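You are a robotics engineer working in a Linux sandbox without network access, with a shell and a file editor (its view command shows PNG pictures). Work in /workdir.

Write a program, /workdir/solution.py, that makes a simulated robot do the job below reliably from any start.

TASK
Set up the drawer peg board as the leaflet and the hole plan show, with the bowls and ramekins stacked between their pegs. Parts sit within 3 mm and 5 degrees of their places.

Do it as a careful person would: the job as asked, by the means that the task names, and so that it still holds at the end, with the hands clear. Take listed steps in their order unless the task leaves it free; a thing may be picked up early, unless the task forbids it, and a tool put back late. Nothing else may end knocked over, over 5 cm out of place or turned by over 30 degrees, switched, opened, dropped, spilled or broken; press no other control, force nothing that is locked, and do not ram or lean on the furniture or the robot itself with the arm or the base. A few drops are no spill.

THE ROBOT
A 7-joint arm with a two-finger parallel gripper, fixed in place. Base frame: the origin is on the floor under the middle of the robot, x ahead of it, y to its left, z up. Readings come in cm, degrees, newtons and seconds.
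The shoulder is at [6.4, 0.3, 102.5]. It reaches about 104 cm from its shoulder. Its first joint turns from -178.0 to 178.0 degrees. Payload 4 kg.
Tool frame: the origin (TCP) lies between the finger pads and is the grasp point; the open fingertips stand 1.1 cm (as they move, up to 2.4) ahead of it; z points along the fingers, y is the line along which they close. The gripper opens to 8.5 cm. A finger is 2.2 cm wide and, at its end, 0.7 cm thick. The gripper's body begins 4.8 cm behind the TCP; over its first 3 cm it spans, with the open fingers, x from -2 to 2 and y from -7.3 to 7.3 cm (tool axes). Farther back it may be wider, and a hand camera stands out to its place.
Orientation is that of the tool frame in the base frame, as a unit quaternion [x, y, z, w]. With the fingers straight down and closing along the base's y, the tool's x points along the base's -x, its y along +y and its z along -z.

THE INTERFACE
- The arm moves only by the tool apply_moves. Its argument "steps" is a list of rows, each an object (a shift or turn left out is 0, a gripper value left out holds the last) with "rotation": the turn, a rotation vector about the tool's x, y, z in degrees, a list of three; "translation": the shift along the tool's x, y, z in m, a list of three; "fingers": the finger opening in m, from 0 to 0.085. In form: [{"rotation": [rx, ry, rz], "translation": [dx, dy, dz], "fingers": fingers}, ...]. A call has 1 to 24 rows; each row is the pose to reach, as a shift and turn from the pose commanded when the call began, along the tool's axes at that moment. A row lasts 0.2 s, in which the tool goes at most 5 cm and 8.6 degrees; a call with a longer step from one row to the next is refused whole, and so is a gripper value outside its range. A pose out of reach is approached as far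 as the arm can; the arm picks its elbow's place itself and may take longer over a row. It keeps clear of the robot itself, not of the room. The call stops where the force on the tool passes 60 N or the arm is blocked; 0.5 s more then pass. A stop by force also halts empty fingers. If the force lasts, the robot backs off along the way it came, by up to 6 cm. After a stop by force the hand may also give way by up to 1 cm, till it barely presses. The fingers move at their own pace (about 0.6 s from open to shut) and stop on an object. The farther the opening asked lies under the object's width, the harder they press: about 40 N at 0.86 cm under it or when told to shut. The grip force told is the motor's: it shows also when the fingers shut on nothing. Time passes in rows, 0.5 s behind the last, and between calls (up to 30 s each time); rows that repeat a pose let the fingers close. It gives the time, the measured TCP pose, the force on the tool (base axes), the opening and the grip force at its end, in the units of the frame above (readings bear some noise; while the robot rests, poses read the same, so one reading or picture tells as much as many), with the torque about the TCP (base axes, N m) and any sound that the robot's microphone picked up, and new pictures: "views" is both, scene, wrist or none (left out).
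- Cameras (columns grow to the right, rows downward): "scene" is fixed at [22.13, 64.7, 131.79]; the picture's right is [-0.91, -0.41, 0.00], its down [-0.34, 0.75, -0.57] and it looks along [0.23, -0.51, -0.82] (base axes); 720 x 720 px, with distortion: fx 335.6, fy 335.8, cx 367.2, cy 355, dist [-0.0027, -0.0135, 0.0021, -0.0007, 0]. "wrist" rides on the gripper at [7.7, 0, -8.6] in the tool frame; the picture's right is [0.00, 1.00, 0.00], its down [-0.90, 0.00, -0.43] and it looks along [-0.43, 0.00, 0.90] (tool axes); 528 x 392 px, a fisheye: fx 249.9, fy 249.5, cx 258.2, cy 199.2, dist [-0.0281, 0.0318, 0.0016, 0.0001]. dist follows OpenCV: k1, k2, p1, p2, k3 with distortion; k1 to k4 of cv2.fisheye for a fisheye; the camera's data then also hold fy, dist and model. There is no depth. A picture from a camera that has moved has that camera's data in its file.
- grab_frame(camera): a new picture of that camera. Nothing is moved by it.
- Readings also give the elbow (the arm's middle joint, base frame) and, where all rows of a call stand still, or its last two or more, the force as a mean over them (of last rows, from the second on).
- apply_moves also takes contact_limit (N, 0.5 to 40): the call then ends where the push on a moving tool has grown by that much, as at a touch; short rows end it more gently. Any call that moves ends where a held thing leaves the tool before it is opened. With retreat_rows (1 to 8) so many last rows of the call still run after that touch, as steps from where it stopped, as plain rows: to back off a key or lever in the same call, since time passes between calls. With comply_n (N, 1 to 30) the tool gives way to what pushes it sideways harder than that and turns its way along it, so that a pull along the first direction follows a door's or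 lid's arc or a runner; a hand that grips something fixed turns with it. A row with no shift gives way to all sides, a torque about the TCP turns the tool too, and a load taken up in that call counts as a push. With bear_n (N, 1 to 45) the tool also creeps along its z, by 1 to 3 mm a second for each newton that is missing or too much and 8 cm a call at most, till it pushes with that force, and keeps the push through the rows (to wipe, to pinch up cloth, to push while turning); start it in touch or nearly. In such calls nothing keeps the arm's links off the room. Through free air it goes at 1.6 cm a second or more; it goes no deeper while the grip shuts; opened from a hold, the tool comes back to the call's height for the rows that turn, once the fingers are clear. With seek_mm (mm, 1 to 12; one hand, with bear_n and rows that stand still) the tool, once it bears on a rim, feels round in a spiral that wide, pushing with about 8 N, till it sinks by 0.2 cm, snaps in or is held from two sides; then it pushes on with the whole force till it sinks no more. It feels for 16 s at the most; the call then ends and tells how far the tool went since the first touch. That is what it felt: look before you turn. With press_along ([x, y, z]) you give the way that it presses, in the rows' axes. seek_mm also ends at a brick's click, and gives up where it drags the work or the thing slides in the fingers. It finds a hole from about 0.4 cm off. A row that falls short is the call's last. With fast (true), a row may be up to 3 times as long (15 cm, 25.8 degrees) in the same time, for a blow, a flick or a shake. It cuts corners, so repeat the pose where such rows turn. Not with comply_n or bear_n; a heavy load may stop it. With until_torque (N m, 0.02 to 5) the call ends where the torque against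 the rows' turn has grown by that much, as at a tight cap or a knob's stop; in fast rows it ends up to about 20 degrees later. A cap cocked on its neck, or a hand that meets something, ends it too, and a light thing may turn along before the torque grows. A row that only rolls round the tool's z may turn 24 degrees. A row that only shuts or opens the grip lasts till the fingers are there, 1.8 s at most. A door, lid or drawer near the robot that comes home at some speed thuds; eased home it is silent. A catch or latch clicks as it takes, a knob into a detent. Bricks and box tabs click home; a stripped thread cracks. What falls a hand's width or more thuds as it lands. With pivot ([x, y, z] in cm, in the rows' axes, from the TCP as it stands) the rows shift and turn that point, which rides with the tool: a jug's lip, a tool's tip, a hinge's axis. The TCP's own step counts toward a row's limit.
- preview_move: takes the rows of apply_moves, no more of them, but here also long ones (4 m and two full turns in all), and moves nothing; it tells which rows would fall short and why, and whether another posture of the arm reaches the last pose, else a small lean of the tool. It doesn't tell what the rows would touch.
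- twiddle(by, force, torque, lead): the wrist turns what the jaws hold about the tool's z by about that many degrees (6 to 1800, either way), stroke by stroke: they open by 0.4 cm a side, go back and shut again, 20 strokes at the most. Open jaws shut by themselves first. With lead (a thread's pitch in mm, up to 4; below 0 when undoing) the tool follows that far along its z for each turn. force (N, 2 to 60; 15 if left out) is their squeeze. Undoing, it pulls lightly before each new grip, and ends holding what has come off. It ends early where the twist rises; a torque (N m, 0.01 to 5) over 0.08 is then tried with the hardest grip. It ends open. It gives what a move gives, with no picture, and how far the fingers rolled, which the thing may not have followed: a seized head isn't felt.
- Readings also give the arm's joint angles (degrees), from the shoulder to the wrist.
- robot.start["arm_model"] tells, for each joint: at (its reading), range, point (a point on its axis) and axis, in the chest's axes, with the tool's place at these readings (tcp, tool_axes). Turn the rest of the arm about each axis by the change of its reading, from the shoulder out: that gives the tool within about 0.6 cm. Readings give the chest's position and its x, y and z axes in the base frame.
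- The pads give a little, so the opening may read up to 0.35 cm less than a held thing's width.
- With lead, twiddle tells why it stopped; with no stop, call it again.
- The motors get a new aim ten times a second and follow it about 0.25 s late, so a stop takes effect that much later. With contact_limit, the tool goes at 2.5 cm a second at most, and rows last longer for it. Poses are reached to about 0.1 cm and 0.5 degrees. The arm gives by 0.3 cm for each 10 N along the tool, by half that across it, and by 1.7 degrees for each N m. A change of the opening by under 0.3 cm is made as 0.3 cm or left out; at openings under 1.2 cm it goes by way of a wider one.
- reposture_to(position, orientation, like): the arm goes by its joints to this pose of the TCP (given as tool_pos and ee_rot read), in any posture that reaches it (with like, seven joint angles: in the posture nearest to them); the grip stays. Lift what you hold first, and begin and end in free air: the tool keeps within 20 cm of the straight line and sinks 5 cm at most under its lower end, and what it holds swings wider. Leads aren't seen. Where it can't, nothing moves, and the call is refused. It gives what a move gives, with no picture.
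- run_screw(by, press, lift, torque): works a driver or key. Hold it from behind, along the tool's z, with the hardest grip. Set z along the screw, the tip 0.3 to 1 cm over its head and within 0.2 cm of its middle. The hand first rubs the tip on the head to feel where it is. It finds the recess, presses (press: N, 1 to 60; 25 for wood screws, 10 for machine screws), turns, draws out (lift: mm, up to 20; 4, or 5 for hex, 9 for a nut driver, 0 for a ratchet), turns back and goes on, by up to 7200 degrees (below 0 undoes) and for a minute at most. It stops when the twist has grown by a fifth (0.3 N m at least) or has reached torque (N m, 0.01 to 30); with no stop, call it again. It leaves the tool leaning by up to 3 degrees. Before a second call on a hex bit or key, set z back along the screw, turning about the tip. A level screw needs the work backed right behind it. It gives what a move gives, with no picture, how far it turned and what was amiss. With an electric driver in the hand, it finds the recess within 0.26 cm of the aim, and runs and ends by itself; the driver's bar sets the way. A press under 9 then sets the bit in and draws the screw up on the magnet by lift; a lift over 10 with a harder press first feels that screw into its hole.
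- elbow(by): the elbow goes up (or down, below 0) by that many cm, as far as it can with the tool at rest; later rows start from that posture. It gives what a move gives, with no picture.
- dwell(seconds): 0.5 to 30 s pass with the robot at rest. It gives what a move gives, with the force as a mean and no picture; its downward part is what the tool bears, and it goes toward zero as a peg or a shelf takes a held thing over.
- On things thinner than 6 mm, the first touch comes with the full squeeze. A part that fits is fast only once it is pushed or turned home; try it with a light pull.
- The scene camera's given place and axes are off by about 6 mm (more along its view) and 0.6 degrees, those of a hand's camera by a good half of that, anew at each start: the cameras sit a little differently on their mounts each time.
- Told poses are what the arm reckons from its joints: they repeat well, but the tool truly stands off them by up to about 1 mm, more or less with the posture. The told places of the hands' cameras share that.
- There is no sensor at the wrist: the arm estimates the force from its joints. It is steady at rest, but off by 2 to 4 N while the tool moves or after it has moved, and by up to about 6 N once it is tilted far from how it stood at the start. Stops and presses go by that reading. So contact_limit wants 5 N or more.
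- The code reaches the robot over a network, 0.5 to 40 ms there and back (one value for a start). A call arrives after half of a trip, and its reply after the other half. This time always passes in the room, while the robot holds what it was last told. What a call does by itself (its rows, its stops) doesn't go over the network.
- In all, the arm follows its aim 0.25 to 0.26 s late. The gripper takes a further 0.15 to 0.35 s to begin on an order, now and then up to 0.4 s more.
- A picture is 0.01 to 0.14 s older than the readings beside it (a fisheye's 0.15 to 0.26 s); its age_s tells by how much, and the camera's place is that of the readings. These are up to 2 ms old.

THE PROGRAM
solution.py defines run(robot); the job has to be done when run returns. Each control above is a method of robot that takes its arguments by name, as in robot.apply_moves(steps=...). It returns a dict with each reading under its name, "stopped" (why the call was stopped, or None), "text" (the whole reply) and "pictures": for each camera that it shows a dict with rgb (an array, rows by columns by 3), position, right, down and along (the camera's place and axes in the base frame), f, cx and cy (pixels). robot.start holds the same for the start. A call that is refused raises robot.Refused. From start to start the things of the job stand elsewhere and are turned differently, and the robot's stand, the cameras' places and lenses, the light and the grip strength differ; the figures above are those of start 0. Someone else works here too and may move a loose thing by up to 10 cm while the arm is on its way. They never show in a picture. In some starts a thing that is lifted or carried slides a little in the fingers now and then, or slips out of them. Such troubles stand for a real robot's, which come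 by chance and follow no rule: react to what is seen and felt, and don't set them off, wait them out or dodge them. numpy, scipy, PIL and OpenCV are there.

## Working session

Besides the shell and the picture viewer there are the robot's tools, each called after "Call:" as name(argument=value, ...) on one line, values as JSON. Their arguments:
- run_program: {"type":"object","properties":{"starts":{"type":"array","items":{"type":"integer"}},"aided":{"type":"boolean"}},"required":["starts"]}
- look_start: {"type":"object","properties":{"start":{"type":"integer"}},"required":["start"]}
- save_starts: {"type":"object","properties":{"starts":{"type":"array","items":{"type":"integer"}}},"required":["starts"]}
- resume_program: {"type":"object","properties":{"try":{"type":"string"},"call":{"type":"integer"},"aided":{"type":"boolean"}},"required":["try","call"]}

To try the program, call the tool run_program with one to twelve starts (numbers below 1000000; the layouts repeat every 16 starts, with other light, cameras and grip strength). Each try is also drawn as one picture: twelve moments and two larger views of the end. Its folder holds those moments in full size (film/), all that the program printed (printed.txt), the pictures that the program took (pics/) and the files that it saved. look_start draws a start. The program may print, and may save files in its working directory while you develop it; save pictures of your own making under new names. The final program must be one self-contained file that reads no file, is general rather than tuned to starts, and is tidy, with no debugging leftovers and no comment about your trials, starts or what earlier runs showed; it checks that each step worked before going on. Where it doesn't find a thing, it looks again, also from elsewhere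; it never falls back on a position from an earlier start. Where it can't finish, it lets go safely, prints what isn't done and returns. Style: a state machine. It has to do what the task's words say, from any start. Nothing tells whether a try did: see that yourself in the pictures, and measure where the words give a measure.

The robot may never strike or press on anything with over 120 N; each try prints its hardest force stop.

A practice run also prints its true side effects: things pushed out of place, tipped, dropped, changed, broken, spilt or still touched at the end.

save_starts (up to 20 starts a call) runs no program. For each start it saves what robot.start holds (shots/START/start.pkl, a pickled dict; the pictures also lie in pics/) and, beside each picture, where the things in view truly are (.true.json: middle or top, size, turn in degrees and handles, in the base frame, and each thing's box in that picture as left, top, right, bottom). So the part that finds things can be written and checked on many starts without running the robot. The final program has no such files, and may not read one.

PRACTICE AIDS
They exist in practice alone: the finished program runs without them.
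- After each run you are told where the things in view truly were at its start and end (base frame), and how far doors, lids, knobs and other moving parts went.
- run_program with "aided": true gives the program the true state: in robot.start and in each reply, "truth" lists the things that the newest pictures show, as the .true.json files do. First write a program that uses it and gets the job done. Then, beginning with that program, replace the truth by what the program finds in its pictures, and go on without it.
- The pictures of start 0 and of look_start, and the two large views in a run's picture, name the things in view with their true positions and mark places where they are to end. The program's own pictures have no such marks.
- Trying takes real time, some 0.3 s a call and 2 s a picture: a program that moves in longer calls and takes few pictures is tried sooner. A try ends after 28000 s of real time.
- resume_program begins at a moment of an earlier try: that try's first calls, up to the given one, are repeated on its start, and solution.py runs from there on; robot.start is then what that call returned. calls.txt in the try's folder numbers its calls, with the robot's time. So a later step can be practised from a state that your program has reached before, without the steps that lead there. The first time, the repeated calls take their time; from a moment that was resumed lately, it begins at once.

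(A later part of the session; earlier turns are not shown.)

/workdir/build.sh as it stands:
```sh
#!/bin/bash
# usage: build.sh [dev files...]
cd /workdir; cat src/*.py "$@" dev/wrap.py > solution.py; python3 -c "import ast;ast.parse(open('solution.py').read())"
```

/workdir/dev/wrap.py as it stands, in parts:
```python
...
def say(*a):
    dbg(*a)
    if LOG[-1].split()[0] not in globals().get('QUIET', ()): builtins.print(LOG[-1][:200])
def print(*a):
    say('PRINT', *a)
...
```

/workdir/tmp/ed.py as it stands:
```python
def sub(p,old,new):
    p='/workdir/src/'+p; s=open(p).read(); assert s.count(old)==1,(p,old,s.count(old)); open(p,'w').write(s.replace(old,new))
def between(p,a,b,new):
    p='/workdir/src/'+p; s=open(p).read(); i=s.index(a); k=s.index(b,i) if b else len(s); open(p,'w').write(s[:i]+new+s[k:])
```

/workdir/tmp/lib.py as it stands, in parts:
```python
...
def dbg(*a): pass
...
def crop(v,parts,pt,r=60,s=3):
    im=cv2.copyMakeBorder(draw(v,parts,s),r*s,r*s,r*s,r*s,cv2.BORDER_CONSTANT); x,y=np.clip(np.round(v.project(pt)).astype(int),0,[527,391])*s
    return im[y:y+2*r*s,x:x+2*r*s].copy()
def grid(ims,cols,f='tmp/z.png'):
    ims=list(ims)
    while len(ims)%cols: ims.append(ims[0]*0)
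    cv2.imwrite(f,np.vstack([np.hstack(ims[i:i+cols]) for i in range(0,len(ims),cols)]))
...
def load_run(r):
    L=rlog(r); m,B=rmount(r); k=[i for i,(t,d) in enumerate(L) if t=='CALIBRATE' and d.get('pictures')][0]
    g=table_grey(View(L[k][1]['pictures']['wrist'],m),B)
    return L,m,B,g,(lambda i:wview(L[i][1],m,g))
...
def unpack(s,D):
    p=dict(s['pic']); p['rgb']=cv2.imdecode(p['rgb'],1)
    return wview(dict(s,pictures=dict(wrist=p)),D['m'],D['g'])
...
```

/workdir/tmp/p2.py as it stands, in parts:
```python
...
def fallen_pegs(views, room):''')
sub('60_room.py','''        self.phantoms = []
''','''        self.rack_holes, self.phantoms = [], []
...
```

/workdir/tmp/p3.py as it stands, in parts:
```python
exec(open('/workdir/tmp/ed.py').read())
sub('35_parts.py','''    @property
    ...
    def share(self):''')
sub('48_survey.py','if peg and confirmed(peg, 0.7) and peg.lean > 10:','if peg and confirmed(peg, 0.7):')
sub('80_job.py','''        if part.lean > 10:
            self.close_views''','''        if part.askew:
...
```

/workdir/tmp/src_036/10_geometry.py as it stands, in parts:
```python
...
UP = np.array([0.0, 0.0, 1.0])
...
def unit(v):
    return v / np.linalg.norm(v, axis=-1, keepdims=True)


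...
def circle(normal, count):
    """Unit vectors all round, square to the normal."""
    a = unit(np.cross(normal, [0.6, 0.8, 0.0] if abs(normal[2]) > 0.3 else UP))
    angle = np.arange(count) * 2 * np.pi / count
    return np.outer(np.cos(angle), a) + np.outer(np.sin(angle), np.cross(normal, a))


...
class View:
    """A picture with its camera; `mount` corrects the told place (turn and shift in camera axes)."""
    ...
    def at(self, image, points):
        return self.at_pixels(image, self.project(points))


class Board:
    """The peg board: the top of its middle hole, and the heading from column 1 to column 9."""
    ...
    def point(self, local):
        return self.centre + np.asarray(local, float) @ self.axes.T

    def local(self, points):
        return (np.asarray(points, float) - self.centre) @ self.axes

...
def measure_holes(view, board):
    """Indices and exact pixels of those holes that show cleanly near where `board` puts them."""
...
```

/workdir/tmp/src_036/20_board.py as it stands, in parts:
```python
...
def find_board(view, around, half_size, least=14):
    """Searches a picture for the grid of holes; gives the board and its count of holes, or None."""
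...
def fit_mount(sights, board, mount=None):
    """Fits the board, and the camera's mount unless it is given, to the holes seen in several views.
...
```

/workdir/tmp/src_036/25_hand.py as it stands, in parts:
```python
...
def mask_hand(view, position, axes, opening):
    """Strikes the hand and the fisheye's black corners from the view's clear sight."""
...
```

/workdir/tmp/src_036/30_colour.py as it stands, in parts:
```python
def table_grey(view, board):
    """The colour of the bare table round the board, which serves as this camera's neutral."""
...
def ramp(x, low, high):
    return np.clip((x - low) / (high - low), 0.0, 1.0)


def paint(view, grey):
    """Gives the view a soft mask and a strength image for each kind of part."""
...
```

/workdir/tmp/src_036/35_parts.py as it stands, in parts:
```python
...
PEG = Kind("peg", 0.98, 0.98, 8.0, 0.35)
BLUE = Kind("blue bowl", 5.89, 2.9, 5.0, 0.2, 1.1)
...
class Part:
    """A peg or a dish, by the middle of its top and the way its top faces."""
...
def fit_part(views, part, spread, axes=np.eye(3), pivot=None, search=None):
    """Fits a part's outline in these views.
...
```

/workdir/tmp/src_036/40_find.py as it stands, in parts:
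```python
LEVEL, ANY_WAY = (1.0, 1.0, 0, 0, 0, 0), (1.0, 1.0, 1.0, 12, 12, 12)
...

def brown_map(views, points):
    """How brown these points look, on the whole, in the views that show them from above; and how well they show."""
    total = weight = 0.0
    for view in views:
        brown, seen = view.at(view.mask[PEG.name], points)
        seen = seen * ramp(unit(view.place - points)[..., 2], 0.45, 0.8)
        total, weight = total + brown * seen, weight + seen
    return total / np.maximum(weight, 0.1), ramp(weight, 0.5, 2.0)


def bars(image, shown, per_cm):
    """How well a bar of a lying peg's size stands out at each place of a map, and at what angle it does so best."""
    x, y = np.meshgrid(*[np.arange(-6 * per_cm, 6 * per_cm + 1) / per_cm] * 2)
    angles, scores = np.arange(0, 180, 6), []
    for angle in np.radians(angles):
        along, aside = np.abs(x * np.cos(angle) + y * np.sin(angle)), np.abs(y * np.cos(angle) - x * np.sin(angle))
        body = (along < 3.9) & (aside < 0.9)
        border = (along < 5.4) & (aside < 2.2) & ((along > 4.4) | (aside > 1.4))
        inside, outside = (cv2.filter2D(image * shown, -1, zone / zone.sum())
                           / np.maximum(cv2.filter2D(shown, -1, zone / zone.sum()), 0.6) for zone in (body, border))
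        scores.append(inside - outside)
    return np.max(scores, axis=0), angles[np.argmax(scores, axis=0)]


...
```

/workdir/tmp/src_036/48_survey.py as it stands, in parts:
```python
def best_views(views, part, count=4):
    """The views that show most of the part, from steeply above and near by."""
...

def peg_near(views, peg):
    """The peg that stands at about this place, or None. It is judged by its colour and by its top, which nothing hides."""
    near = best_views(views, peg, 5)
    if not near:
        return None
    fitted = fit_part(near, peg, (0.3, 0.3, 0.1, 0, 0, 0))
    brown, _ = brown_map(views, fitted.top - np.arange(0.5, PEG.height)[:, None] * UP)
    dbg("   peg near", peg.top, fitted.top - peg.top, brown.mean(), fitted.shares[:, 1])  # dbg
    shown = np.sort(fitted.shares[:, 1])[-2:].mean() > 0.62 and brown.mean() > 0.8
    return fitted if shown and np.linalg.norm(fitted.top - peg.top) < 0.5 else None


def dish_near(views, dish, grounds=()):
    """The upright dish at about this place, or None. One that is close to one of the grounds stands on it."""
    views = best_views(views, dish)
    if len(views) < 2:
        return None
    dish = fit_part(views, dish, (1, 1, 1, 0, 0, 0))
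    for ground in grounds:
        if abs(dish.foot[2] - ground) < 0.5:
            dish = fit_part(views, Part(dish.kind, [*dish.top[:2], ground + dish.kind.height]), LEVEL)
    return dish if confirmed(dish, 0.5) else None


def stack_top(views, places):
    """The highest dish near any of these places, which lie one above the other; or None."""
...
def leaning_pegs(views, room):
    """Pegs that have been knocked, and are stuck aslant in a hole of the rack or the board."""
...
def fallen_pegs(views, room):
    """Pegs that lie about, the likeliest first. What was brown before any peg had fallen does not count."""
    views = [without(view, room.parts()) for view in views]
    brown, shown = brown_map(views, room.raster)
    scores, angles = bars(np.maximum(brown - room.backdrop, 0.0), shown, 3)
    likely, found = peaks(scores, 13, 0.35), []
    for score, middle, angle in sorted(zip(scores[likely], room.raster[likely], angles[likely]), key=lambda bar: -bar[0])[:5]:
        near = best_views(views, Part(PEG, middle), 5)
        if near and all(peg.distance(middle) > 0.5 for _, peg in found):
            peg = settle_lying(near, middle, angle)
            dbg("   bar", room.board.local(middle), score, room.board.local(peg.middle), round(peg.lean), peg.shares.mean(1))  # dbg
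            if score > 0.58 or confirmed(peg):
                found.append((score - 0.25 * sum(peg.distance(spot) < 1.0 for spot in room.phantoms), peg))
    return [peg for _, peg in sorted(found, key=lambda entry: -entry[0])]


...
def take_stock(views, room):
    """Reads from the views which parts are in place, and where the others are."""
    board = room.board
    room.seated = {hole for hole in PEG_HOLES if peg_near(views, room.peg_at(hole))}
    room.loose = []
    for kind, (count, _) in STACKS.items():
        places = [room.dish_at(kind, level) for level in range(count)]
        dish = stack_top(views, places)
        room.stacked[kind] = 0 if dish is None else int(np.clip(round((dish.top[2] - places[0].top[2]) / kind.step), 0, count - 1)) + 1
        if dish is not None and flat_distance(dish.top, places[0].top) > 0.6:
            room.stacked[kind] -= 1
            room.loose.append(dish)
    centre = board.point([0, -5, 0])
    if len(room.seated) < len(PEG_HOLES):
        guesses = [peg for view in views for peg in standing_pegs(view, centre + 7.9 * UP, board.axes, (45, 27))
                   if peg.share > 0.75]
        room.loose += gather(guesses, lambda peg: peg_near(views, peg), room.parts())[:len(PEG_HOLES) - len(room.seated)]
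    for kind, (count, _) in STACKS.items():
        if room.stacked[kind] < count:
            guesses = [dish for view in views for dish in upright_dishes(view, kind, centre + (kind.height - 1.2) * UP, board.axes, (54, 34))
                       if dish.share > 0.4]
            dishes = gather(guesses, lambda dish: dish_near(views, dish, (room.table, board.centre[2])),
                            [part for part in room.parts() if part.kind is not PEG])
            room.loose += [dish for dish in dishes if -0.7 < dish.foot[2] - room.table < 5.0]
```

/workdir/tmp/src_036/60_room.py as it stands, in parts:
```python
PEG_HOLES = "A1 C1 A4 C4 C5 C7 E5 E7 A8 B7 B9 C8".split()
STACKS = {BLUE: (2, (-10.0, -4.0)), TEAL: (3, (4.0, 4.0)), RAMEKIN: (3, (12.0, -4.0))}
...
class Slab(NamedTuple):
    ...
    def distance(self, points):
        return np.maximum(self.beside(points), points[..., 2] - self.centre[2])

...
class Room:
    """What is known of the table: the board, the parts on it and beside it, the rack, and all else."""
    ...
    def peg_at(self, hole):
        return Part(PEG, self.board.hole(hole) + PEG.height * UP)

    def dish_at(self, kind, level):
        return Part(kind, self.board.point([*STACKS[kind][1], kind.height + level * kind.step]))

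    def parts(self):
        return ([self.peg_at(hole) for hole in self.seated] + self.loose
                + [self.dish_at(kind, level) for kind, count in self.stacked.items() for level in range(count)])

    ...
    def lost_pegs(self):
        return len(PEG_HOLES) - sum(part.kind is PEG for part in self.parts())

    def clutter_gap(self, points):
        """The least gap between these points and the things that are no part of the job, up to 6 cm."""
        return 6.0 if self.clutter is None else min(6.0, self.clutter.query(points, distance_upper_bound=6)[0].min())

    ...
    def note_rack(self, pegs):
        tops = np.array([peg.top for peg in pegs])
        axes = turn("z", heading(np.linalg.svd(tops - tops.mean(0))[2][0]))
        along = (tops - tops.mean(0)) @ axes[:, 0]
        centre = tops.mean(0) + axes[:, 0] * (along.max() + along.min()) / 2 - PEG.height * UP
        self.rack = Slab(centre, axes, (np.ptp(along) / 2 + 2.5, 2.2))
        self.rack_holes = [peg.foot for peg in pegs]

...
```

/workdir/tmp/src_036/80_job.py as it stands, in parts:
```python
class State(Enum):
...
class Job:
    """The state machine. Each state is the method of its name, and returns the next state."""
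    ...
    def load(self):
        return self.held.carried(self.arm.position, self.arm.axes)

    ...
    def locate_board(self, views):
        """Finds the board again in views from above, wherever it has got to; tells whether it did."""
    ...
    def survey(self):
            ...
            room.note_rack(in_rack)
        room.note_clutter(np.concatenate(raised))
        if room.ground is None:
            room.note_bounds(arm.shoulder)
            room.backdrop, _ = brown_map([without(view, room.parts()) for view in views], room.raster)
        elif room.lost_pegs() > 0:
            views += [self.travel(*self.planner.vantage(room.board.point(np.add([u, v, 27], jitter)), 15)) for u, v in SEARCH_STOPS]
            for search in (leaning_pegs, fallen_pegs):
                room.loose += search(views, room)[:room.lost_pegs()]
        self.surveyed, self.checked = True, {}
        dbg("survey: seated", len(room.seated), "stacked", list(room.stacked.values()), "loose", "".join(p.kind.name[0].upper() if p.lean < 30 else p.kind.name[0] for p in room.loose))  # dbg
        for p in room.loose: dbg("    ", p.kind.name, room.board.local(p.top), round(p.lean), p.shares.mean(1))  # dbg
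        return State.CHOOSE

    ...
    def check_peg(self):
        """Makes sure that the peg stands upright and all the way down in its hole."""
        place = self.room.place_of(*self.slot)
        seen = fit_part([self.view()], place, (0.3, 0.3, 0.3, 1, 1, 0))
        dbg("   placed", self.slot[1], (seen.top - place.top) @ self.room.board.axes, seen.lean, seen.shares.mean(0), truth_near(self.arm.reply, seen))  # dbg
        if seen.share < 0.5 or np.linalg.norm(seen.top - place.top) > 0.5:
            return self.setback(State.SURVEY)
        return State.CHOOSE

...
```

```bash
cd /workdir; cat > tmp/t91.py <<'E'
import sys
exec(open('/workdir/tmp/lib.py').read())
r=sys.argv[1]
L,m,B,g,V=load_run(r)
def pack(d):
    p=dict(d['pictures']['wrist']); p['rgb']=cv2.imencode('.png',p['rgb'],[16,1])[1]
    return dict(pic=p,tool_pos=d['tool_pos'],ee_rot=d['ee_rot'],opening=d['opening'])
groups=[];prev=None;dish=False
for i,(t,d) in enumerate(L):
    dish=dish or t=='CHECK_DISH'
    if t=='SURVEY':
        if t!=prev: groups.append(dict(tag=t,call=i,shots=[],truth=[],dish=dish))
        if d.get('pictures'): groups[-1]['shots'].append(i)
    prev=t
out=[groups[0]]+[G for G in groups if G['dish']][:2 if '308' in r or '219' in r else 1]
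for G in out: G['shots']=[pack(L[i][1]) for i in G['shots'][:12]]
print(r,[G['call'] for G in out])
pickle.dump(dict(m=m,c=B.centre,y=B.yaw,g=g,groups=out),open(f'data/fin_{r}.pkl','wb'))
E
for r in 021_start208 021_start209 021_start212 021_start215 021_start217 021_start219 021_start223 036_start300 036_start306 036_start308 036_start311; do python3 tmp/t91.py $r; done; ls runs/01[248]*/log.pkl | tr '\n' ' '; sed -n '/^def brownness/,/^def /p' tmp/src_021/*.py
```

```text
021_start208 [12, 344]
021_start209 [12, 433]
021_start212 [13, 468]
021_start215 [12, 506]
021_start217 [12, 437]
021_start219 [13, 436, 584]
021_start223 [12, 414]
036_start300 [13, 492]
036_start306 [12, 484]
036_start308 [12, 267, 482]
036_start311 [12, 431]
runs/012_start2/log.pkl runs/012_start3/log.pkl runs/012_start4/log.pkl runs/012_start5/log.pkl runs/012_start6/log.pkl runs/012_start7/log.pkl runs/012_start8/log.pkl runs/012_start9/log.pkl runs/014_start10/log.pkl runs/014_start11/log.pkl runs/014_start12/log.pkl runs/014_start13/log.pkl runs/018_start11/log.pkl runs/018_start14/log.pkl runs/018_start15/log.pkl runs/018_start2/log.pkl runs/018_start3/log.pkl runs/018_start5/log.pkl runs/018_start6/log.pkl runs/018_start8/log.pkl def brownness(view, peg, depths):
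    """The share of a peg's axis, at these depths below its top, that looks brown; NaN if out of sight."""
    aside = unit(np.cross(peg.up, view.place - peg.top))
    points = peg.top - np.asarray(depths)[:, None, None] * peg.up + np.array([-0.6, 0.0, 0.6])[:, None] * aside
    brown, seen = view.at(view.mask[PEG.name], points)
    return float(brown[seen].mean()) if seen.mean() > 0.5 else np.nan


def without(view, parts):
```

```bash
cd /workdir; cat > tmp/t92.py <<'E'
import sys
exec(open('/workdir/tmp/lib.py').read())
def unhidden(view, points, parts):
    rays = points[:, None] + unit(view.place - points)[:, None] * np.arange(1, 14, 0.5)[:, None]
    return np.min([np.ones(len(points))] + [part.distance(rays).min(1) for part in parts], axis=0) > 0.3
def brown2(views, points, parts):
    total = weight = 0.0
    for view in views:
        brown, seen = view.at(view.mask[PEG.name], points)
        seen = seen * ramp(unit(view.place - points)[..., 2], 0.45, 0.8) * unhidden(view, points, parts)
        total, weight = total + (brown * seen).sum(), weight + seen.sum()
    return total / max(weight, 1)
R=[]
for f in sorted(glob.glob('data/fin_*.pkl')):
    D=pickle.load(open(f,'rb'))
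    for G in D['groups']:
        views=[unpack(s,D) for s in G['shots']]
        j=Job.__new__(Job); j.room=room=Room(Board(D['c'],D['y'])); j.mount=D['m']
        j.locate_board(best_views(views,Part(BLUE,room.board.centre)))
        for kind,(count,_) in STACKS.items():
            places=[room.dish_at(kind,l) for l in range(count)]; dish=stack_top(views,places)
            room.stacked[kind]=0 if dish is None else int(np.clip(round((dish.top[2]-places[0].top[2])/kind.step),0,count-1))+1
        dishes=room.parts(); rows=[]
        for h in PEG_HOLES+(['E1','A5','A6','E9','D9','E3'] if G['dish'] else []):
            peg=room.peg_at(h); near=best_views(views,peg,5); ft=fit_part(near,peg,(.3,.3,.1,0,0,0))
            pts=ft.top-np.arange(.5,8)[:,None]*UP
            rows.append([G['dish'] and h in PEG_HOLES,brown2(views,pts,[]),brown2(views,pts,dishes),brown2(views,ft.top+.5*circle(UP,6),dishes),np.sort(ft.shares[:,1])[-2:].mean(),np.linalg.norm(ft.top-peg.top)])
        rows=np.array(rows); P=rows[rows[:,0]>0,1:]; N=rows[rows[:,0]==0,1:]
        print(f[9:-4],G['call'],list(room.stacked.values()),'pos min',P.min(0)[:4] if len(P) else '', P.max(0)[4:] if len(P) else '','neg max',N.max(0)[:4])
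E
time python3 tmp/t92.py
```

```text
021_start208 12 [0, 0, 0] pos min   neg max [0.02 0.02 0.   0.45]
021_start208 344 [2, 2, 0] pos min [0.7  0.93 0.97 0.93] [0.13] neg max [0.35 0.35 0.41 0.39]
021_start209 12 [0, 0, 0] pos min   neg max [0.03 0.03 0.02 0.41]
021_start209 433 [2, 3, 3] pos min [0.6  0.9  0.93 0.91] [0.1] neg max [0.37 0.35 0.33 0.39]
021_start212 13 [0, 0, 0] pos min   neg max [0.03 0.03 0.01 0.47]
021_start212 468 [2, 3, 3] pos min [0.66 0.83 0.94 0.77] [0.1] neg max [0.31 0.29 0.39 0.45]
021_start215 12 [0, 0, 0] pos min   neg max [0.02 0.02 0.01 0.45]
021_start215 506 [2, 3, 3] pos min [0.64 0.86 0.94 0.87] [0.11] neg max [0.27 0.26 0.33 0.43]
021_start217 12 [0, 0, 0] pos min   neg max [0.02 0.02 0.04 0.43]
021_start217 437 [2, 3, 3] pos min [0.58 0.95 0.92 0.89] [0.13] neg max [0.31 0.29 0.4  0.39]
021_start219 13 [0, 0, 0] pos min   neg max [0.04 0.04 0.   0.43]
021_start219 436 [2, 2, 0] pos min [0.64 0.85 0.65 0.89] [0.39] neg max [0.18 0.19 0.21 0.66]
021_start219 584 [2, 3, 3] pos min [0.64 0.87 0.73 0.89] [0.24] neg max [0.19 0.19 0.38 0.43]
021_start223 12 [0, 0, 0] pos min   neg max [0.05 0.05 0.   0.39]
021_start223 414 [2, 3, 3] pos min [0.59 0.82 0.94 0.89] [0.12] neg max [0.34 0.32 0.44 0.34]
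036_start300 13 [0, 0, 0] pos min   neg max [0.01 0.01 0.01 0.39]
036_start300 492 [2, 3, 3] pos min [0.58 0.65 0.96 0.57] [0.1] neg max [0.24 0.24 0.38 0.23]
036_start306 12 [0, 0, 0] pos min   neg max [0.03 0.03 0.   0.41]
036_start306 484 [2, 3, 3] pos min [0.61 0.88 0.91 0.91] [0.14] neg max [0.23 0.23 0.33 0.32]
036_start308 12 [0, 0, 0] pos min   neg max [0.01 0.01 0.   0.65]
036_start308 267 [1, 0, 0] pos min [0.79 0.98 0.96 0.91] [0.12] neg max [0.21 0.21 0.31 0.32]
036_start308 482 [2, 3, 2] pos min [0.58 0.9  0.88 0.95] [0.1] neg max [0.25 0.25 0.52 0.5 ]
036_start311 12 [0, 0, 0] pos min   neg max [0.07 0.07 0.01 0.47]
036_start311 431 [2, 3, 3] pos min [0.65 0.91 0.95 0.77] [0.11] neg max [0.32 0.3  0.38 0.45]
real	1m47.686s
user	1m47.402s
sys	0m0.457s
```

```bash
cd /workdir; cat > tmp/p4.py <<'E'
exec(open('/workdir/tmp/ed.py').read())
between('40_find.py','def brown_map(','def bars(','''def brown_map(views, points, dishes=()):
    """How brown these points look, on the whole, from above and past the dishes; and in about how many views they show."""
    total = weight = 0.0
    for view in views:
        brown, seen = view.at(view.mask[PEG.name], points)
        toward = unit(view.place - points)
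        for dish in dishes:
            seen &= dish.distance(points + np.multiply.outer(np.arange(1, 14, 0.5), toward)).min(0) > 0.3
        seen = seen * ramp(toward[..., 2], 0.45, 0.8)
        total, weight = total + brown * seen, weight + seen
    return total / np.maximum(weight, 0.1), weight


''')
between('48_survey.py','def peg_near(','def dish_near(','''def peg_near(views, peg, dishes, expected=False):
    """The peg that stands at about this place, or None. Where one is `expected`, its colour is proof enough."""
    near = best_views(views, peg, 5)
    if not near:
        return None
    fitted = fit_part(near, peg, (0.3, 0.3, 0.1, 0, 0, 0))
    maps = (brown_map(views, fitted.top + points, dishes) for points in (-np.outer(np.arange(0.5, PEG.height), UP), circle(UP, 6) / 2))
    body, top = (brown @ weight / max(weight.sum(), 1.0) for brown, weight in maps)
    dbg("   peg near", peg.top, fitted.top - peg.top, expected, body, top, fitted.shares[:, 1])  # dbg
    shown = body > 0.5 and top > 0.65 if expected else body > 0.8 and np.sort(fitted.shares[:, 1])[-2:].mean() > 0.62
    return fitted if shown and np.linalg.norm(fitted.top - peg.top) < 0.5 else None


''')
sub('48_survey.py','''    brown, shown = brown_map(views, room.raster)
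    scores, angles = bars(np.maximum(brown - room.backdrop, 0.0), shown, 3)''','''    brown, weight = brown_map(views, room.raster)
    scores, angles = bars(np.maximum(brown - room.backdrop, 0.0), ramp(weight, 0.5, 2.0), 3)''')
sub('48_survey.py','''    board = room.board
    room.seated = {hole for hole in PEG_HOLES if peg_near(views, room.peg_at(hole))}
    room.loose = []
''','''    board, room.loose = room.board, []
''')
sub('48_survey.py','''    centre = board.point([0, -5, 0])
''','''    centre, stacks = board.point([0, -5, 0]), [part for part in room.parts() if part.kind is not PEG]
    room.seated = {hole for hole in PEG_HOLES if peg_near(views, room.peg_at(hole), stacks, hole in room.seated)}
''')
sub('48_survey.py','lambda peg: peg_near(views, peg), room.parts())[:len(PEG_HOLES) - len(room.seated)]','lambda peg: peg_near(views, peg, stacks), room.parts())[:room.lost_pegs()]')
sub('60_room.py','''    def clutter_gap(''','''    def note_pegs(self, found):
        """Takes in pegs that were lost. One that stands properly in its hole is seated after all."""
        for peg in found[:self.lost_pegs()]:
            holes = {hole for hole in PEG_HOLES if np.linalg.norm(peg.top - self.peg_at(hole).top) < 0.35}
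            self.seated |= holes
            self.loose += [] if holes else [peg]

    def clutter_gap(''')
sub('80_job.py','room.loose += search(views, room)[:room.lost_pegs()]','room.note_pegs(search(views, room))')
sub('80_job.py','''np.linalg.norm(seen.top - place.top) > 0.5:
            return''','''np.linalg.norm(seen.top - place.top) > 0.5:
            self.room.seated.discard(self.slot[1])
            return''')
E
python3 tmp/p4.py; cat > tmp/t93.py <<'E'
import sys
exec(open('/workdir/tmp/lib.py').read())
for f in sorted(glob.glob('data/fin_*.pkl'))[int(sys.argv[1])::2]:
    D=pickle.load(open(f,'rb'))
    for G in D['groups']:
        views=[unpack(s,D) for s in G['shots']]
        j=Job.__new__(Job); j.room=room=Room(Board(D['c'],D['y'])); j.mount=D['m']
        j.locate_board(best_views(views,Part(BLUE,room.board.centre)))
        room.seated=set(PEG_HOLES)
        log=[]; dbg=lambda *a: log.append(a)
        take_stock(views,room)
        v=np.array([a[4:6] for a in log[:12]])
        print(f[9:-4],G['call'],len(room.seated),list(room.stacked.values()),''.join(p.kind.name[0] for p in room.loose),v.min(0),v.max(0))
E
python3 tmp/t93.py 0 > tmp/o0.txt & python3 tmp/t93.py 1 > tmp/o1.txt; wait; cat tmp/o0.txt tmp/o1.txt
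```

```text
021_start208 12 0 [0, 0, 0] ppppppppppppbbtttrrr [0. 0.] [0.02 0.  ]
021_start208 344 12 [2, 2, 0] trrr [0.93 0.97] [1. 1.]
021_start212 13 0 [0, 0, 0] ppppppppppppbbtttrrr [0. 0.] [0.03 0.01]
021_start212 468 12 [2, 3, 3]  [0.83 0.94] [1. 1.]
021_start217 12 0 [0, 0, 0] ppppppppppppbbtttrrr [0. 0.] [0.02 0.04]
021_start217 437 12 [2, 3, 3]  [0.95 0.92] [1. 1.]
021_start223 12 0 [0, 0, 0] ppppppppppppbbtttrrr [0. 0.] [0.05 0.  ]
021_start223 414 12 [2, 3, 3]  [0.82 0.94] [1. 1.]
036_start306 12 0 [0, 0, 0] ppppppppppppbbtttrrr [0. 0.] [0.03 0.  ]
036_start306 484 12 [2, 3, 3]  [0.88 0.91] [1. 1.]
036_start311 12 0 [0, 0, 0] ppppppppppppbbtttrrr [0. 0.] [0.07 0.01]
036_start311 431 12 [2, 3, 3]  [0.91 0.95] [1. 1.]
021_start209 12 0 [0, 0, 0] ppppppppppppbbtttrrr [0. 0.] [0.03 0.02]
021_start209 433 12 [2, 3, 3]  [0.9  0.93] [1. 1.]
021_start215 12 0 [0, 0, 0] ppppppppppppbbtttrrr [0. 0.] [0.02 0.01]
021_start215 506 12 [2, 3, 3]  [0.86 0.94] [0.98 1.  ]
021_start219 13 0 [0, 0, 0] ppppppppppppbbtttrrr [0. 0.] [0.04 0.  ]
021_start219 436 12 [2, 2, 0] trrr [0.85 0.65] [1. 1.]
021_start219 584 12 [2, 3, 3]  [0.87 0.73] [1. 1.]
036_start300 13 0 [0, 0, 0] ppppppppppppbbtttrrr [0. 0.] [0.01 0.01]
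036_start300 492 12 [2, 3, 3]  [0.65 0.96] [1. 1.]
036_start308 12 0 [0, 0, 0] ppppppppppppbbtttrrr [0. 0.] [0.01 0.  ]
036_start308 267 12 [1, 0, 0] btttrrr [0.98 0.96] [1. 1.]
036_start308 482 12 [2, 3, 2] r [0.9  0.88] [1. 1.]
```

```bash
cd /workdir; cat runs/036_start304/printed.txt; cat > dev/cap.py <<'E'

class Job(Job):
    def survey(self):
        n = len(self.robot.log); state = super().survey(); seen = {}
        for _, d in self.robot.log[n:]:
            for t in d.get('truth', []):
                if t.get('tilt', 0) > 8 and 'board' not in t['name'] and any(w in t['name'] for w in ('peg', 'bowl', 'ramekin')):
                    seen[tuple(np.round(t['centre']))] = t
        for t in seen.values(): say('   TRUE', t['name'].split()[-1], np.round(self.room.board.local(t['centre']), 1), 'tilt', t['tilt'])
        return state
    def choose(self):
        if len(self.robot.log) > CAP or PEGS_ONLY and len(self.room.seated) == 12: return State.PARK
        return super().choose()
CAP, PEGS_ONLY = 450, True
E
./build.sh dev/cap.py; rm -f runs/036_start3{00,06,08,11}/log.pkl.bak
```

```text
   halted: stopped in row 5: the held thing left the tool; the commanded pose is now the measured one
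   setback CARRY ('peg', 'E5') -> RECOVER call 140
   setback CHOOSE ('peg', 'C8') -> SURVEY call 253
   setback CHOOSE ('peg', 'C8') -> SURVEY call 284
   moved peg None
   setback APPROACH ('peg', 'C8') -> SURVEY call 306
   moved peg None
   setback APPROACH ('peg', 'C8') -> SURVEY call 328
   setback CHOOSE ('peg', 'C8') -> SURVEY call 360
   setback CHOOSE ('peg', 'C8') -> SURVEY call 392
```

Call:
run_program(starts=[304], aided=true)

```text
start 304: the program ran to its end; ended at 451 s after 228 calls; force stops 0; side effects: none; picture: runs/037_start304/film.png
truly, at the start (base frame, cm): drawer peg board middle [51.8, 38.1, 74.7], turned -58.0 degrees; drawer peg middle [17.5, 41.8, 78.9], turned -46.0 degrees; drawer peg middle [20.4, 38.8, 78.9], turned -46.0 degrees; drawer peg middle [23.3, 35.8, 78.9], turned -46.0 degrees; drawer peg middle [26.2, 32.8, 78.9], turned -46.0 degrees; drawer peg middle [29.1, 29.8, 78.9], turned -46.0 degrees; drawer peg middle [32.1, 26.7, 78.9], turned -46.0 degrees; drawer peg middle [35.0, 23.7, 78.9], turned -46.0 degrees; drawer peg middle [37.9, 20.7, 78.9], turned -46.0 degrees; drawer peg middle [40.8, 17.7, 78.9], turned -46.0 degrees; drawer peg middle [43.7, 14.7, 78.9], turned -46.0 degrees; drawer peg middle [46.7, 11.6, 78.9], turned -46.0 degrees; drawer peg middle [49.6, 8.6, 78.9], turned -46.0 degrees; blue dessert bowl middle [25.5, 51.4, 76.6], turned -45.0 degrees; blue dessert bowl middle [35.2, 61.2, 76.6], turned -46.0 degrees; teal dip bowl middle [64.0, 12.4, 76.0], turned -45.0 degrees
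truly, at the end (base frame, cm): drawer peg board middle [51.8, 38.1, 74.7], turned -58.0 degrees; drawer peg middle [58.3, 28.0, 79.0], turned -150.0 degrees; drawer peg middle [57.1, 22.5, 79.0], turned -129.0 degrees; drawer peg middle [36.8, 47.7, 79.0], turned -78.0 degrees; drawer peg middle [43.6, 51.9, 79.0], turned -118.0 degrees; drawer peg middle [52.9, 29.3, 79.0], turned -67.0 degrees; drawer peg middle [43.2, 37.4, 79.0], turned 22.0 degrees; drawer peg middle [49.9, 41.7, 79.0], turned 21.0 degrees; drawer peg middle [52.0, 38.2, 79.0], turned 87.0 degrees; drawer peg middle [56.3, 31.4, 79.0], turned 18.0 degrees; drawer peg middle [58.9, 42.4, 79.0], turned -6.0 degrees; drawer peg middle [63.1, 35.6, 79.0], turned 0.0 degrees; drawer peg middle [51.6, 23.8, 79.0], turned -26.0 degrees; blue dessert bowl middle [25.5, 51.4, 76.6], turned -45.0 degrees; blue dessert bowl middle [35.2, 61.2, 76.6], turned -46.0 degrees; teal dip bowl middle [64.0, 12.4, 76.0], turned -45.0 degrees
PRINT Not done: blue bowl 1, blue bowl 2, teal bowl 1, teal bowl 2, teal bowl 3, ramekin 1, ramekin 2, ramekin 3.
```

```bash
cd /workdir; ls runs/036_start304; head -30 runs/021_start219/printed.txt | cut -c1-160; grep -h "TRUE" runs/0{29,33,35}*/printed.txt | awk '{print $NF}' | sort -n | uniq -c | tr '\n' ';'; grep -h "TRUE" runs/0{29,33,35}*/printed.txt | sort -u | awk '$NF<70 || $NF>110'
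```

```text
pics
printed.txt
solution.py
survey: seated 0 stacked [0, 0, 0] loose PPPPPPPPPPPPBBTTTRRR
   halted: stopped in row 16: the held thing left the tool; the commanded pose is now the measured one
   setback CARRY ('peg', 'C5') -> RECOVER call 107
survey: seated 4 stacked [0, 0, 0] loose PPPPPPPBBTTTRRRp
   examined [ 2.6  -4.45  0.97] 88 79 0.88 []
   miss depth 0.07
   setback INSERT ('peg', 'C8') -> INSERT call 264
   miss depth 0.06
   setback INSERT ('peg', 'C8') -> INSERT call 269
   miss depth 0.07
   setback INSERT ('peg', 'C8') -> INSERT call 275
   setback GRASP ('blue bowl', 0) -> SURVEY call 291
survey: seated 12 stacked [0, 0, 0] loose BBTTTRRR
   halted: stopped in row 5: the held thing left the tool; the commanded pose is now the measured one
   setback GRASP ('teal bowl', 2) -> RECOVER call 434
survey: seated 12 stacked [2, 2, 0] loose TRRR
   relay to [ 37.5 -17.5   0.1]
   slid ramekin 0.2 529
   setback RELEASE ('ramekin', 1) -> CHOOSE call 537
survey: seated 12 stacked [2, 3, 3] loose 
b0:8,2,-7 b1:17,13,-5 b1:7,13,-5 t0:-2,3,-4 t1:-3,20,0 t1:-2,-5,1 b1:7,13,-5 t1:-1,-8,-3 t2:-2,23,3 t2:2,7,0
r0:8,3,-1 r1:15,2,3 r2:8,4,4 b1:7,13,-6 t2:3,6,4 r2:6,6,8
PRINT The peg board is set up.
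      1 9;      3 14;      1 15;      1 16;      5 71;      1 74;      1 75;      2 78;      1 85;    265 90;      1 91;      5 101;      1 102;      1 103;   TRUE peg [-16.3  -7.5   3.6] tilt 9
   TRUE peg [-20.7 -20.9   3.5] tilt 16
   TRUE peg [-3.2 -0.7  3.7] tilt 15
   TRUE peg [8.7 0.7 3.6] tilt 14
   TRUE peg [8.7 0.7 3.7] tilt 14
```

```bash
cd /workdir; ls runs/036_start304/pics | wc -l; ls runs/036_start304/pics | tr '\n' ' ' | cut -c1-1800; ls runs/036_start304/pics/*.json | tail -1 | xargs cat | cut -c1-600
```

```text
358
000_scene.json 000_scene.png 000_wrist.json 000_wrist.png 003_scene.json 003_scene.png 004_wrist.json 004_wrist.png 007_wrist.json 007_wrist.png 008_wrist.json 008_wrist.png 010_wrist.json 010_wrist.png 011_wrist.json 011_wrist.png 013_wrist.json 013_wrist.png 014_wrist.json 014_wrist.png 016_wrist.json 016_wrist.png 018_wrist.json 018_wrist.png 021_wrist.json 021_wrist.png 022_wrist.json 022_wrist.png 025_wrist.json 025_wrist.png 026_wrist.json 026_wrist.png 028_wrist.json 028_wrist.png 030_wrist.json 030_wrist.png 032_wrist.json 032_wrist.png 034_wrist.json 034_wrist.png 036_wrist.json 036_wrist.png 037_wrist.json 037_wrist.png 040_wrist.json 040_wrist.png 043_wrist.json 043_wrist.png 051_wrist.json 051_wrist.png 053_wrist.json 053_wrist.png 061_wrist.json 061_wrist.png 063_wrist.json 063_wrist.png 073_wrist.json 073_wrist.png 074_wrist.json 074_wrist.png 082_wrist.json 082_wrist.png 084_wrist.json 084_wrist.png 092_wrist.json 092_wrist.png 094_wrist.json 094_wrist.png 102_wrist.json 102_wrist.png 104_wrist.json 104_wrist.png 112_wrist.json 112_wrist.png 114_wrist.json 114_wrist.png 121_wrist.json 121_wrist.png 123_wrist.json 123_wrist.png 132_wrist.json 132_wrist.png 134_wrist.json 134_wrist.png 141_wrist.json 141_wrist.png 144_wrist.json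 144_wrist.png 152_wrist.json 152_wrist.png 153_wrist.json 153_wrist.png 160_wrist.json 160_wrist.png 162_wrist.json 162_wrist.png 170_wrist.json 170_wrist.png 173_wrist.json 173_wrist.png 175_wrist.json 175_wrist.png 176_wrist.json 176_wrist.png 179_wrist.json 179_wrist.png 180_wrist.json 180_wrist.png 182_wrist.json 182_wrist.png 183_wrist.json 183_wrist.png 185_wrist.json 185_wrist.png 186_wrist.json 186_wrist.png 189_wrist.json 189_wrist.png 190_wrist.json 190_wrist.png 192_wrist.json 192_wrist.png 195_wrist.json 195_wrist.png 19
{"position": [51.13, 24.55, 110.55], "right": [0.4811, -0.8768, -0.0006], "down": [-0.7918, -0.4347, 0.4291], "along": [-0.3765, -0.2059, -0.9033], "f": 249.9, "cx": 258.2, "cy": 199.2, "fy": 249.5, "dist": [-0.0281, 0.0318, 0.0016, 0.0001], "model": "fisheye", "age_s": 0.229}
```

```bash
cd /workdir; ls runs/036_start304/pics/*_wrist.png | sed 's/.*\///; s/_wrist.png//' | tr '\n' ' ' | cut -c250-; cat > tmp/t94.py <<'E'
import cv2,glob,numpy as np
F=sorted(glob.glob('runs/036_start304/pics/*_wrist.png'))
ims=[(255*(cv2.imread(f)/255)**0.7).astype(np.uint8) for f in [F[-18],F[-17],F[-15],F[-13],F[-7],F[-9]]]
cv2.imwrite('tmp/z.png',np.vstack([np.hstack(ims[:3]),np.hstack(ims[3:])]))
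E
python3 tmp/t94.py
```

```text
01 203 205 208 215 216 223 225 233 234 240 242 250 251 258 260 267 268 276 278 286 287 293 295 297 299 301 302 304 305 307 308 310 311 313 316 318 320 322 324 326 328 330 331 333 334 337 338 340 341 343 344 346 348 352 354 355 357 358 360 361 363 364 366 367 369 372 375 377 379 381 382 384 385 387 388 390 391 393 396 398 400 402 404 406 408 410 411 413 414 417 418 420 421 423 424 426 428 430 432 435 438 440 442 444 445 447 448 450 451 453 454 456 458 460 
```

View /workdir/tmp/z.png

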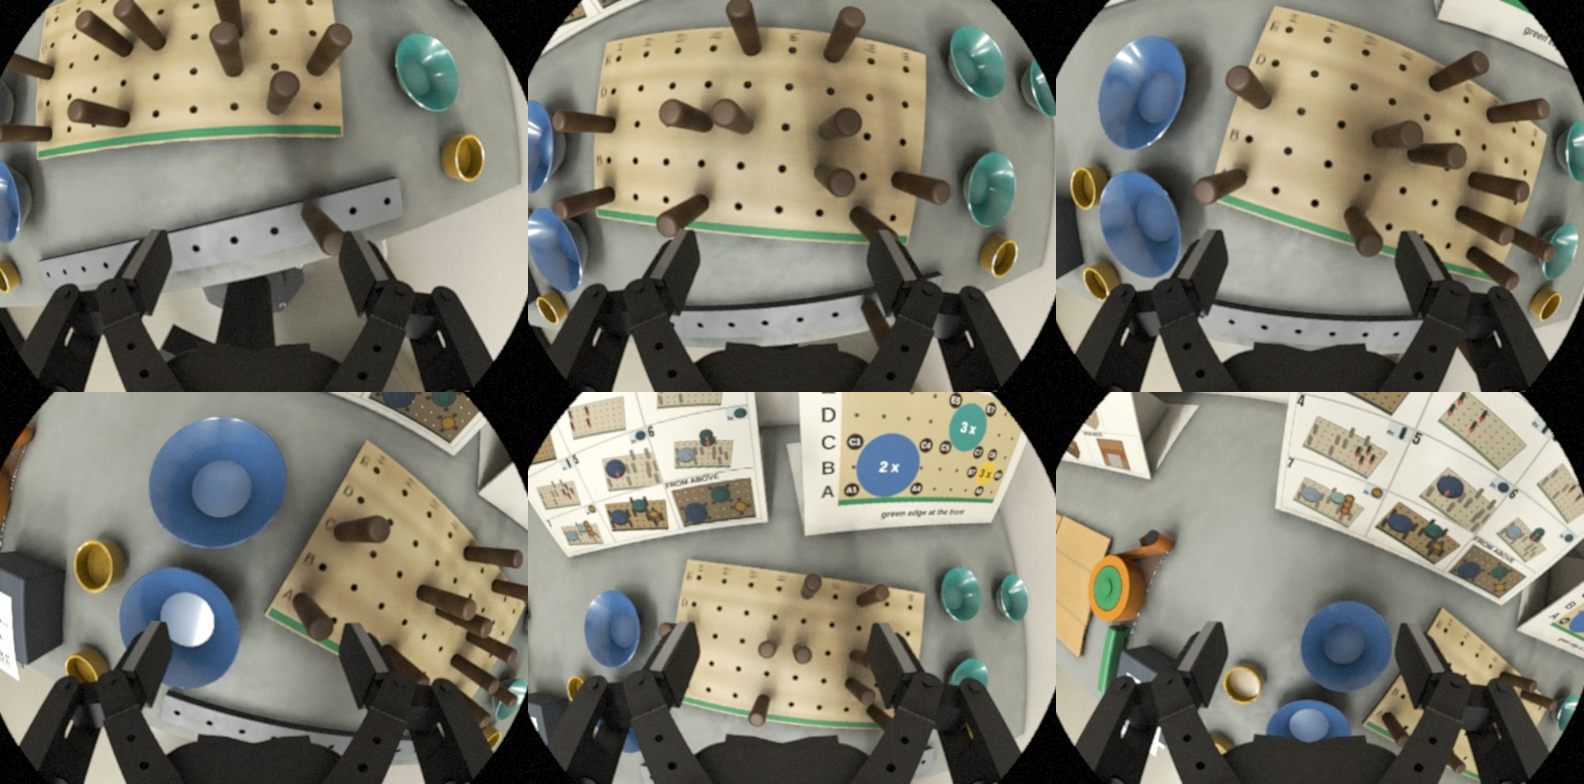

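```bash
cd /workdir; cat >> tmp/lib.py <<'E'
def picview(r,n,m=np.zeros(6),g=None,opening=8.5):
    p=json.load(open(f'/workdir/runs/{r}/pics/{n:03d}_wrist.json')); p['rgb']=cv2.imread(f'/workdir/runs/{r}/pics/{n:03d}_wrist.png')[...,::-1]
    v=View(p,m)
    if g is None: return v
    C=np.array([[0,1,0],[-.9026,0,-.4305],[-.4305,0,.9026]]).T; R=v.told_axes@C.T
    return paint(mask_hand(v,v.told_place-R@[7.7,0,-8.6],R,opening),g)
def picnums(r): return sorted(int(f.split('/')[-1].split('_')[0]) for f in glob.glob(f'/workdir/runs/{r}/pics/*_wrist.png'))
def piccal(r):
    vs=[picview(r,n) for n in picnums(r)[1:8]]; B=max([f for v in vs[:2] if (f:=find_board(v,np.array([40,20,75.5]),75))],key=lambda f:f[1])[0]
    for _ in range(2): m,B,mis=fit_mount([(v,*measure_holes(v,B)) for v in vs],B)
    print('cal misfit',mis); return m,B,table_grey(vs[0],B)
E
cat > tmp/t95.py <<'E'
exec(open('/workdir/tmp/lib.py').read())
r='036_start304'; N=picnums(r); m,B,g=piccal(r)
j=Job.__new__(Job); j.room=room=Room(B); j.mount=m
v1=[picview(r,n,m,g) for n in N[7+1:7+13]]; take_stock(v1,room); room.note_rack([p for p in room.loose if p.kind is PEG]); del v1
print(B.local(np.array(sorted(room.rack_holes,key=lambda h:B.local(h)[0])))[-4:])
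v2=[picview(r,n,m,g) for n in N[-18:]]; room.seated=set(PEG_HOLES)
log=[]; dbg=lambda *a: log.append(a)
take_stock(v2[:12],room); print('lost',room.lost_pegs())
for a in log[12:]: print(B.local(a[1]),*a[2:])
dbg=print
F=leaning_pegs(v2,room)
for p in F: print(B.local(p.middle),p.lean,p.shares.mean(1))
hole=sorted(room.rack_holes,key=lambda h:B.local(h)[0])[-3]
P=Part(PEG,hole+8*UP); near=best_views(v2,P,6)
f=fit_part(near,P,ANY_WAY); f=fit_part(near,f,ANY_WAY); print(B.local(f.top),B.local(f.foot),f.lean,f.shares)
grid([crop(v,[f],P.middle,55,4) for v in near],3)
E
python3 tmp/t95.py
```

```text
cal misfit 0.19879871864129656
[[ 11.57 -20.32  -0.07]
 [ 15.67 -19.4   -0.05]
 [ 19.78 -18.49  -0.06]
 [ 23.88 -17.6   -0.12]]
lost 1
[ 15.94 -18.79   7.9 ] [-0.06  0.63  0.63] False 1.0 1.0 [0.23 1.   0.5 ]
   leaning [  7.45 -21.21  -0.07] 0.17704754 False
   leaning [ 11.57 -20.32  -0.07] 0.3371989 False
   leaning [-21.27 -27.59  -0.1 ] 0.14415947 False
   leaning [-17.18 -26.68  -0.06] 0.16139314 False
   leaning [-13.07 -25.79  -0.07] 0.13254818 False
   leaning [ -8.96 -24.87  -0.09] 0.20426524 False
   leaning [ -4.85 -23.98  -0.15] 0.19574744 False
   leaning [  3.43 -22.19  -0.2 ] 0.14568153 False
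   leaning [ 23.88 -17.6   -0.12] 0.1154485 False
   leaning [ 19.78 -18.49  -0.06] 0.2924111 False
   leaning [ -0.7  -23.09  -0.22] 0.15878253 False
   leaning [ 15.67 -19.4   -0.05] 0.6026616 (2.6682538585902003, array([0.68, 0.52, 0.56, 0.77, 0.18]))
   leaning [12. -0.  0.] 0.2777443 False
[ 15.54 -19.15   8.64] [ 15.23 -18.59   0.66] 4.586386250230183 [[0.59 0.36 0.64]
 [0.27 0.5  0.  ]
 [0.36 0.11 0.7 ]
 [0.91 0.18 0.14]
 [0.41 0.   0.18]
 [0.36 0.27 0.06]]
```

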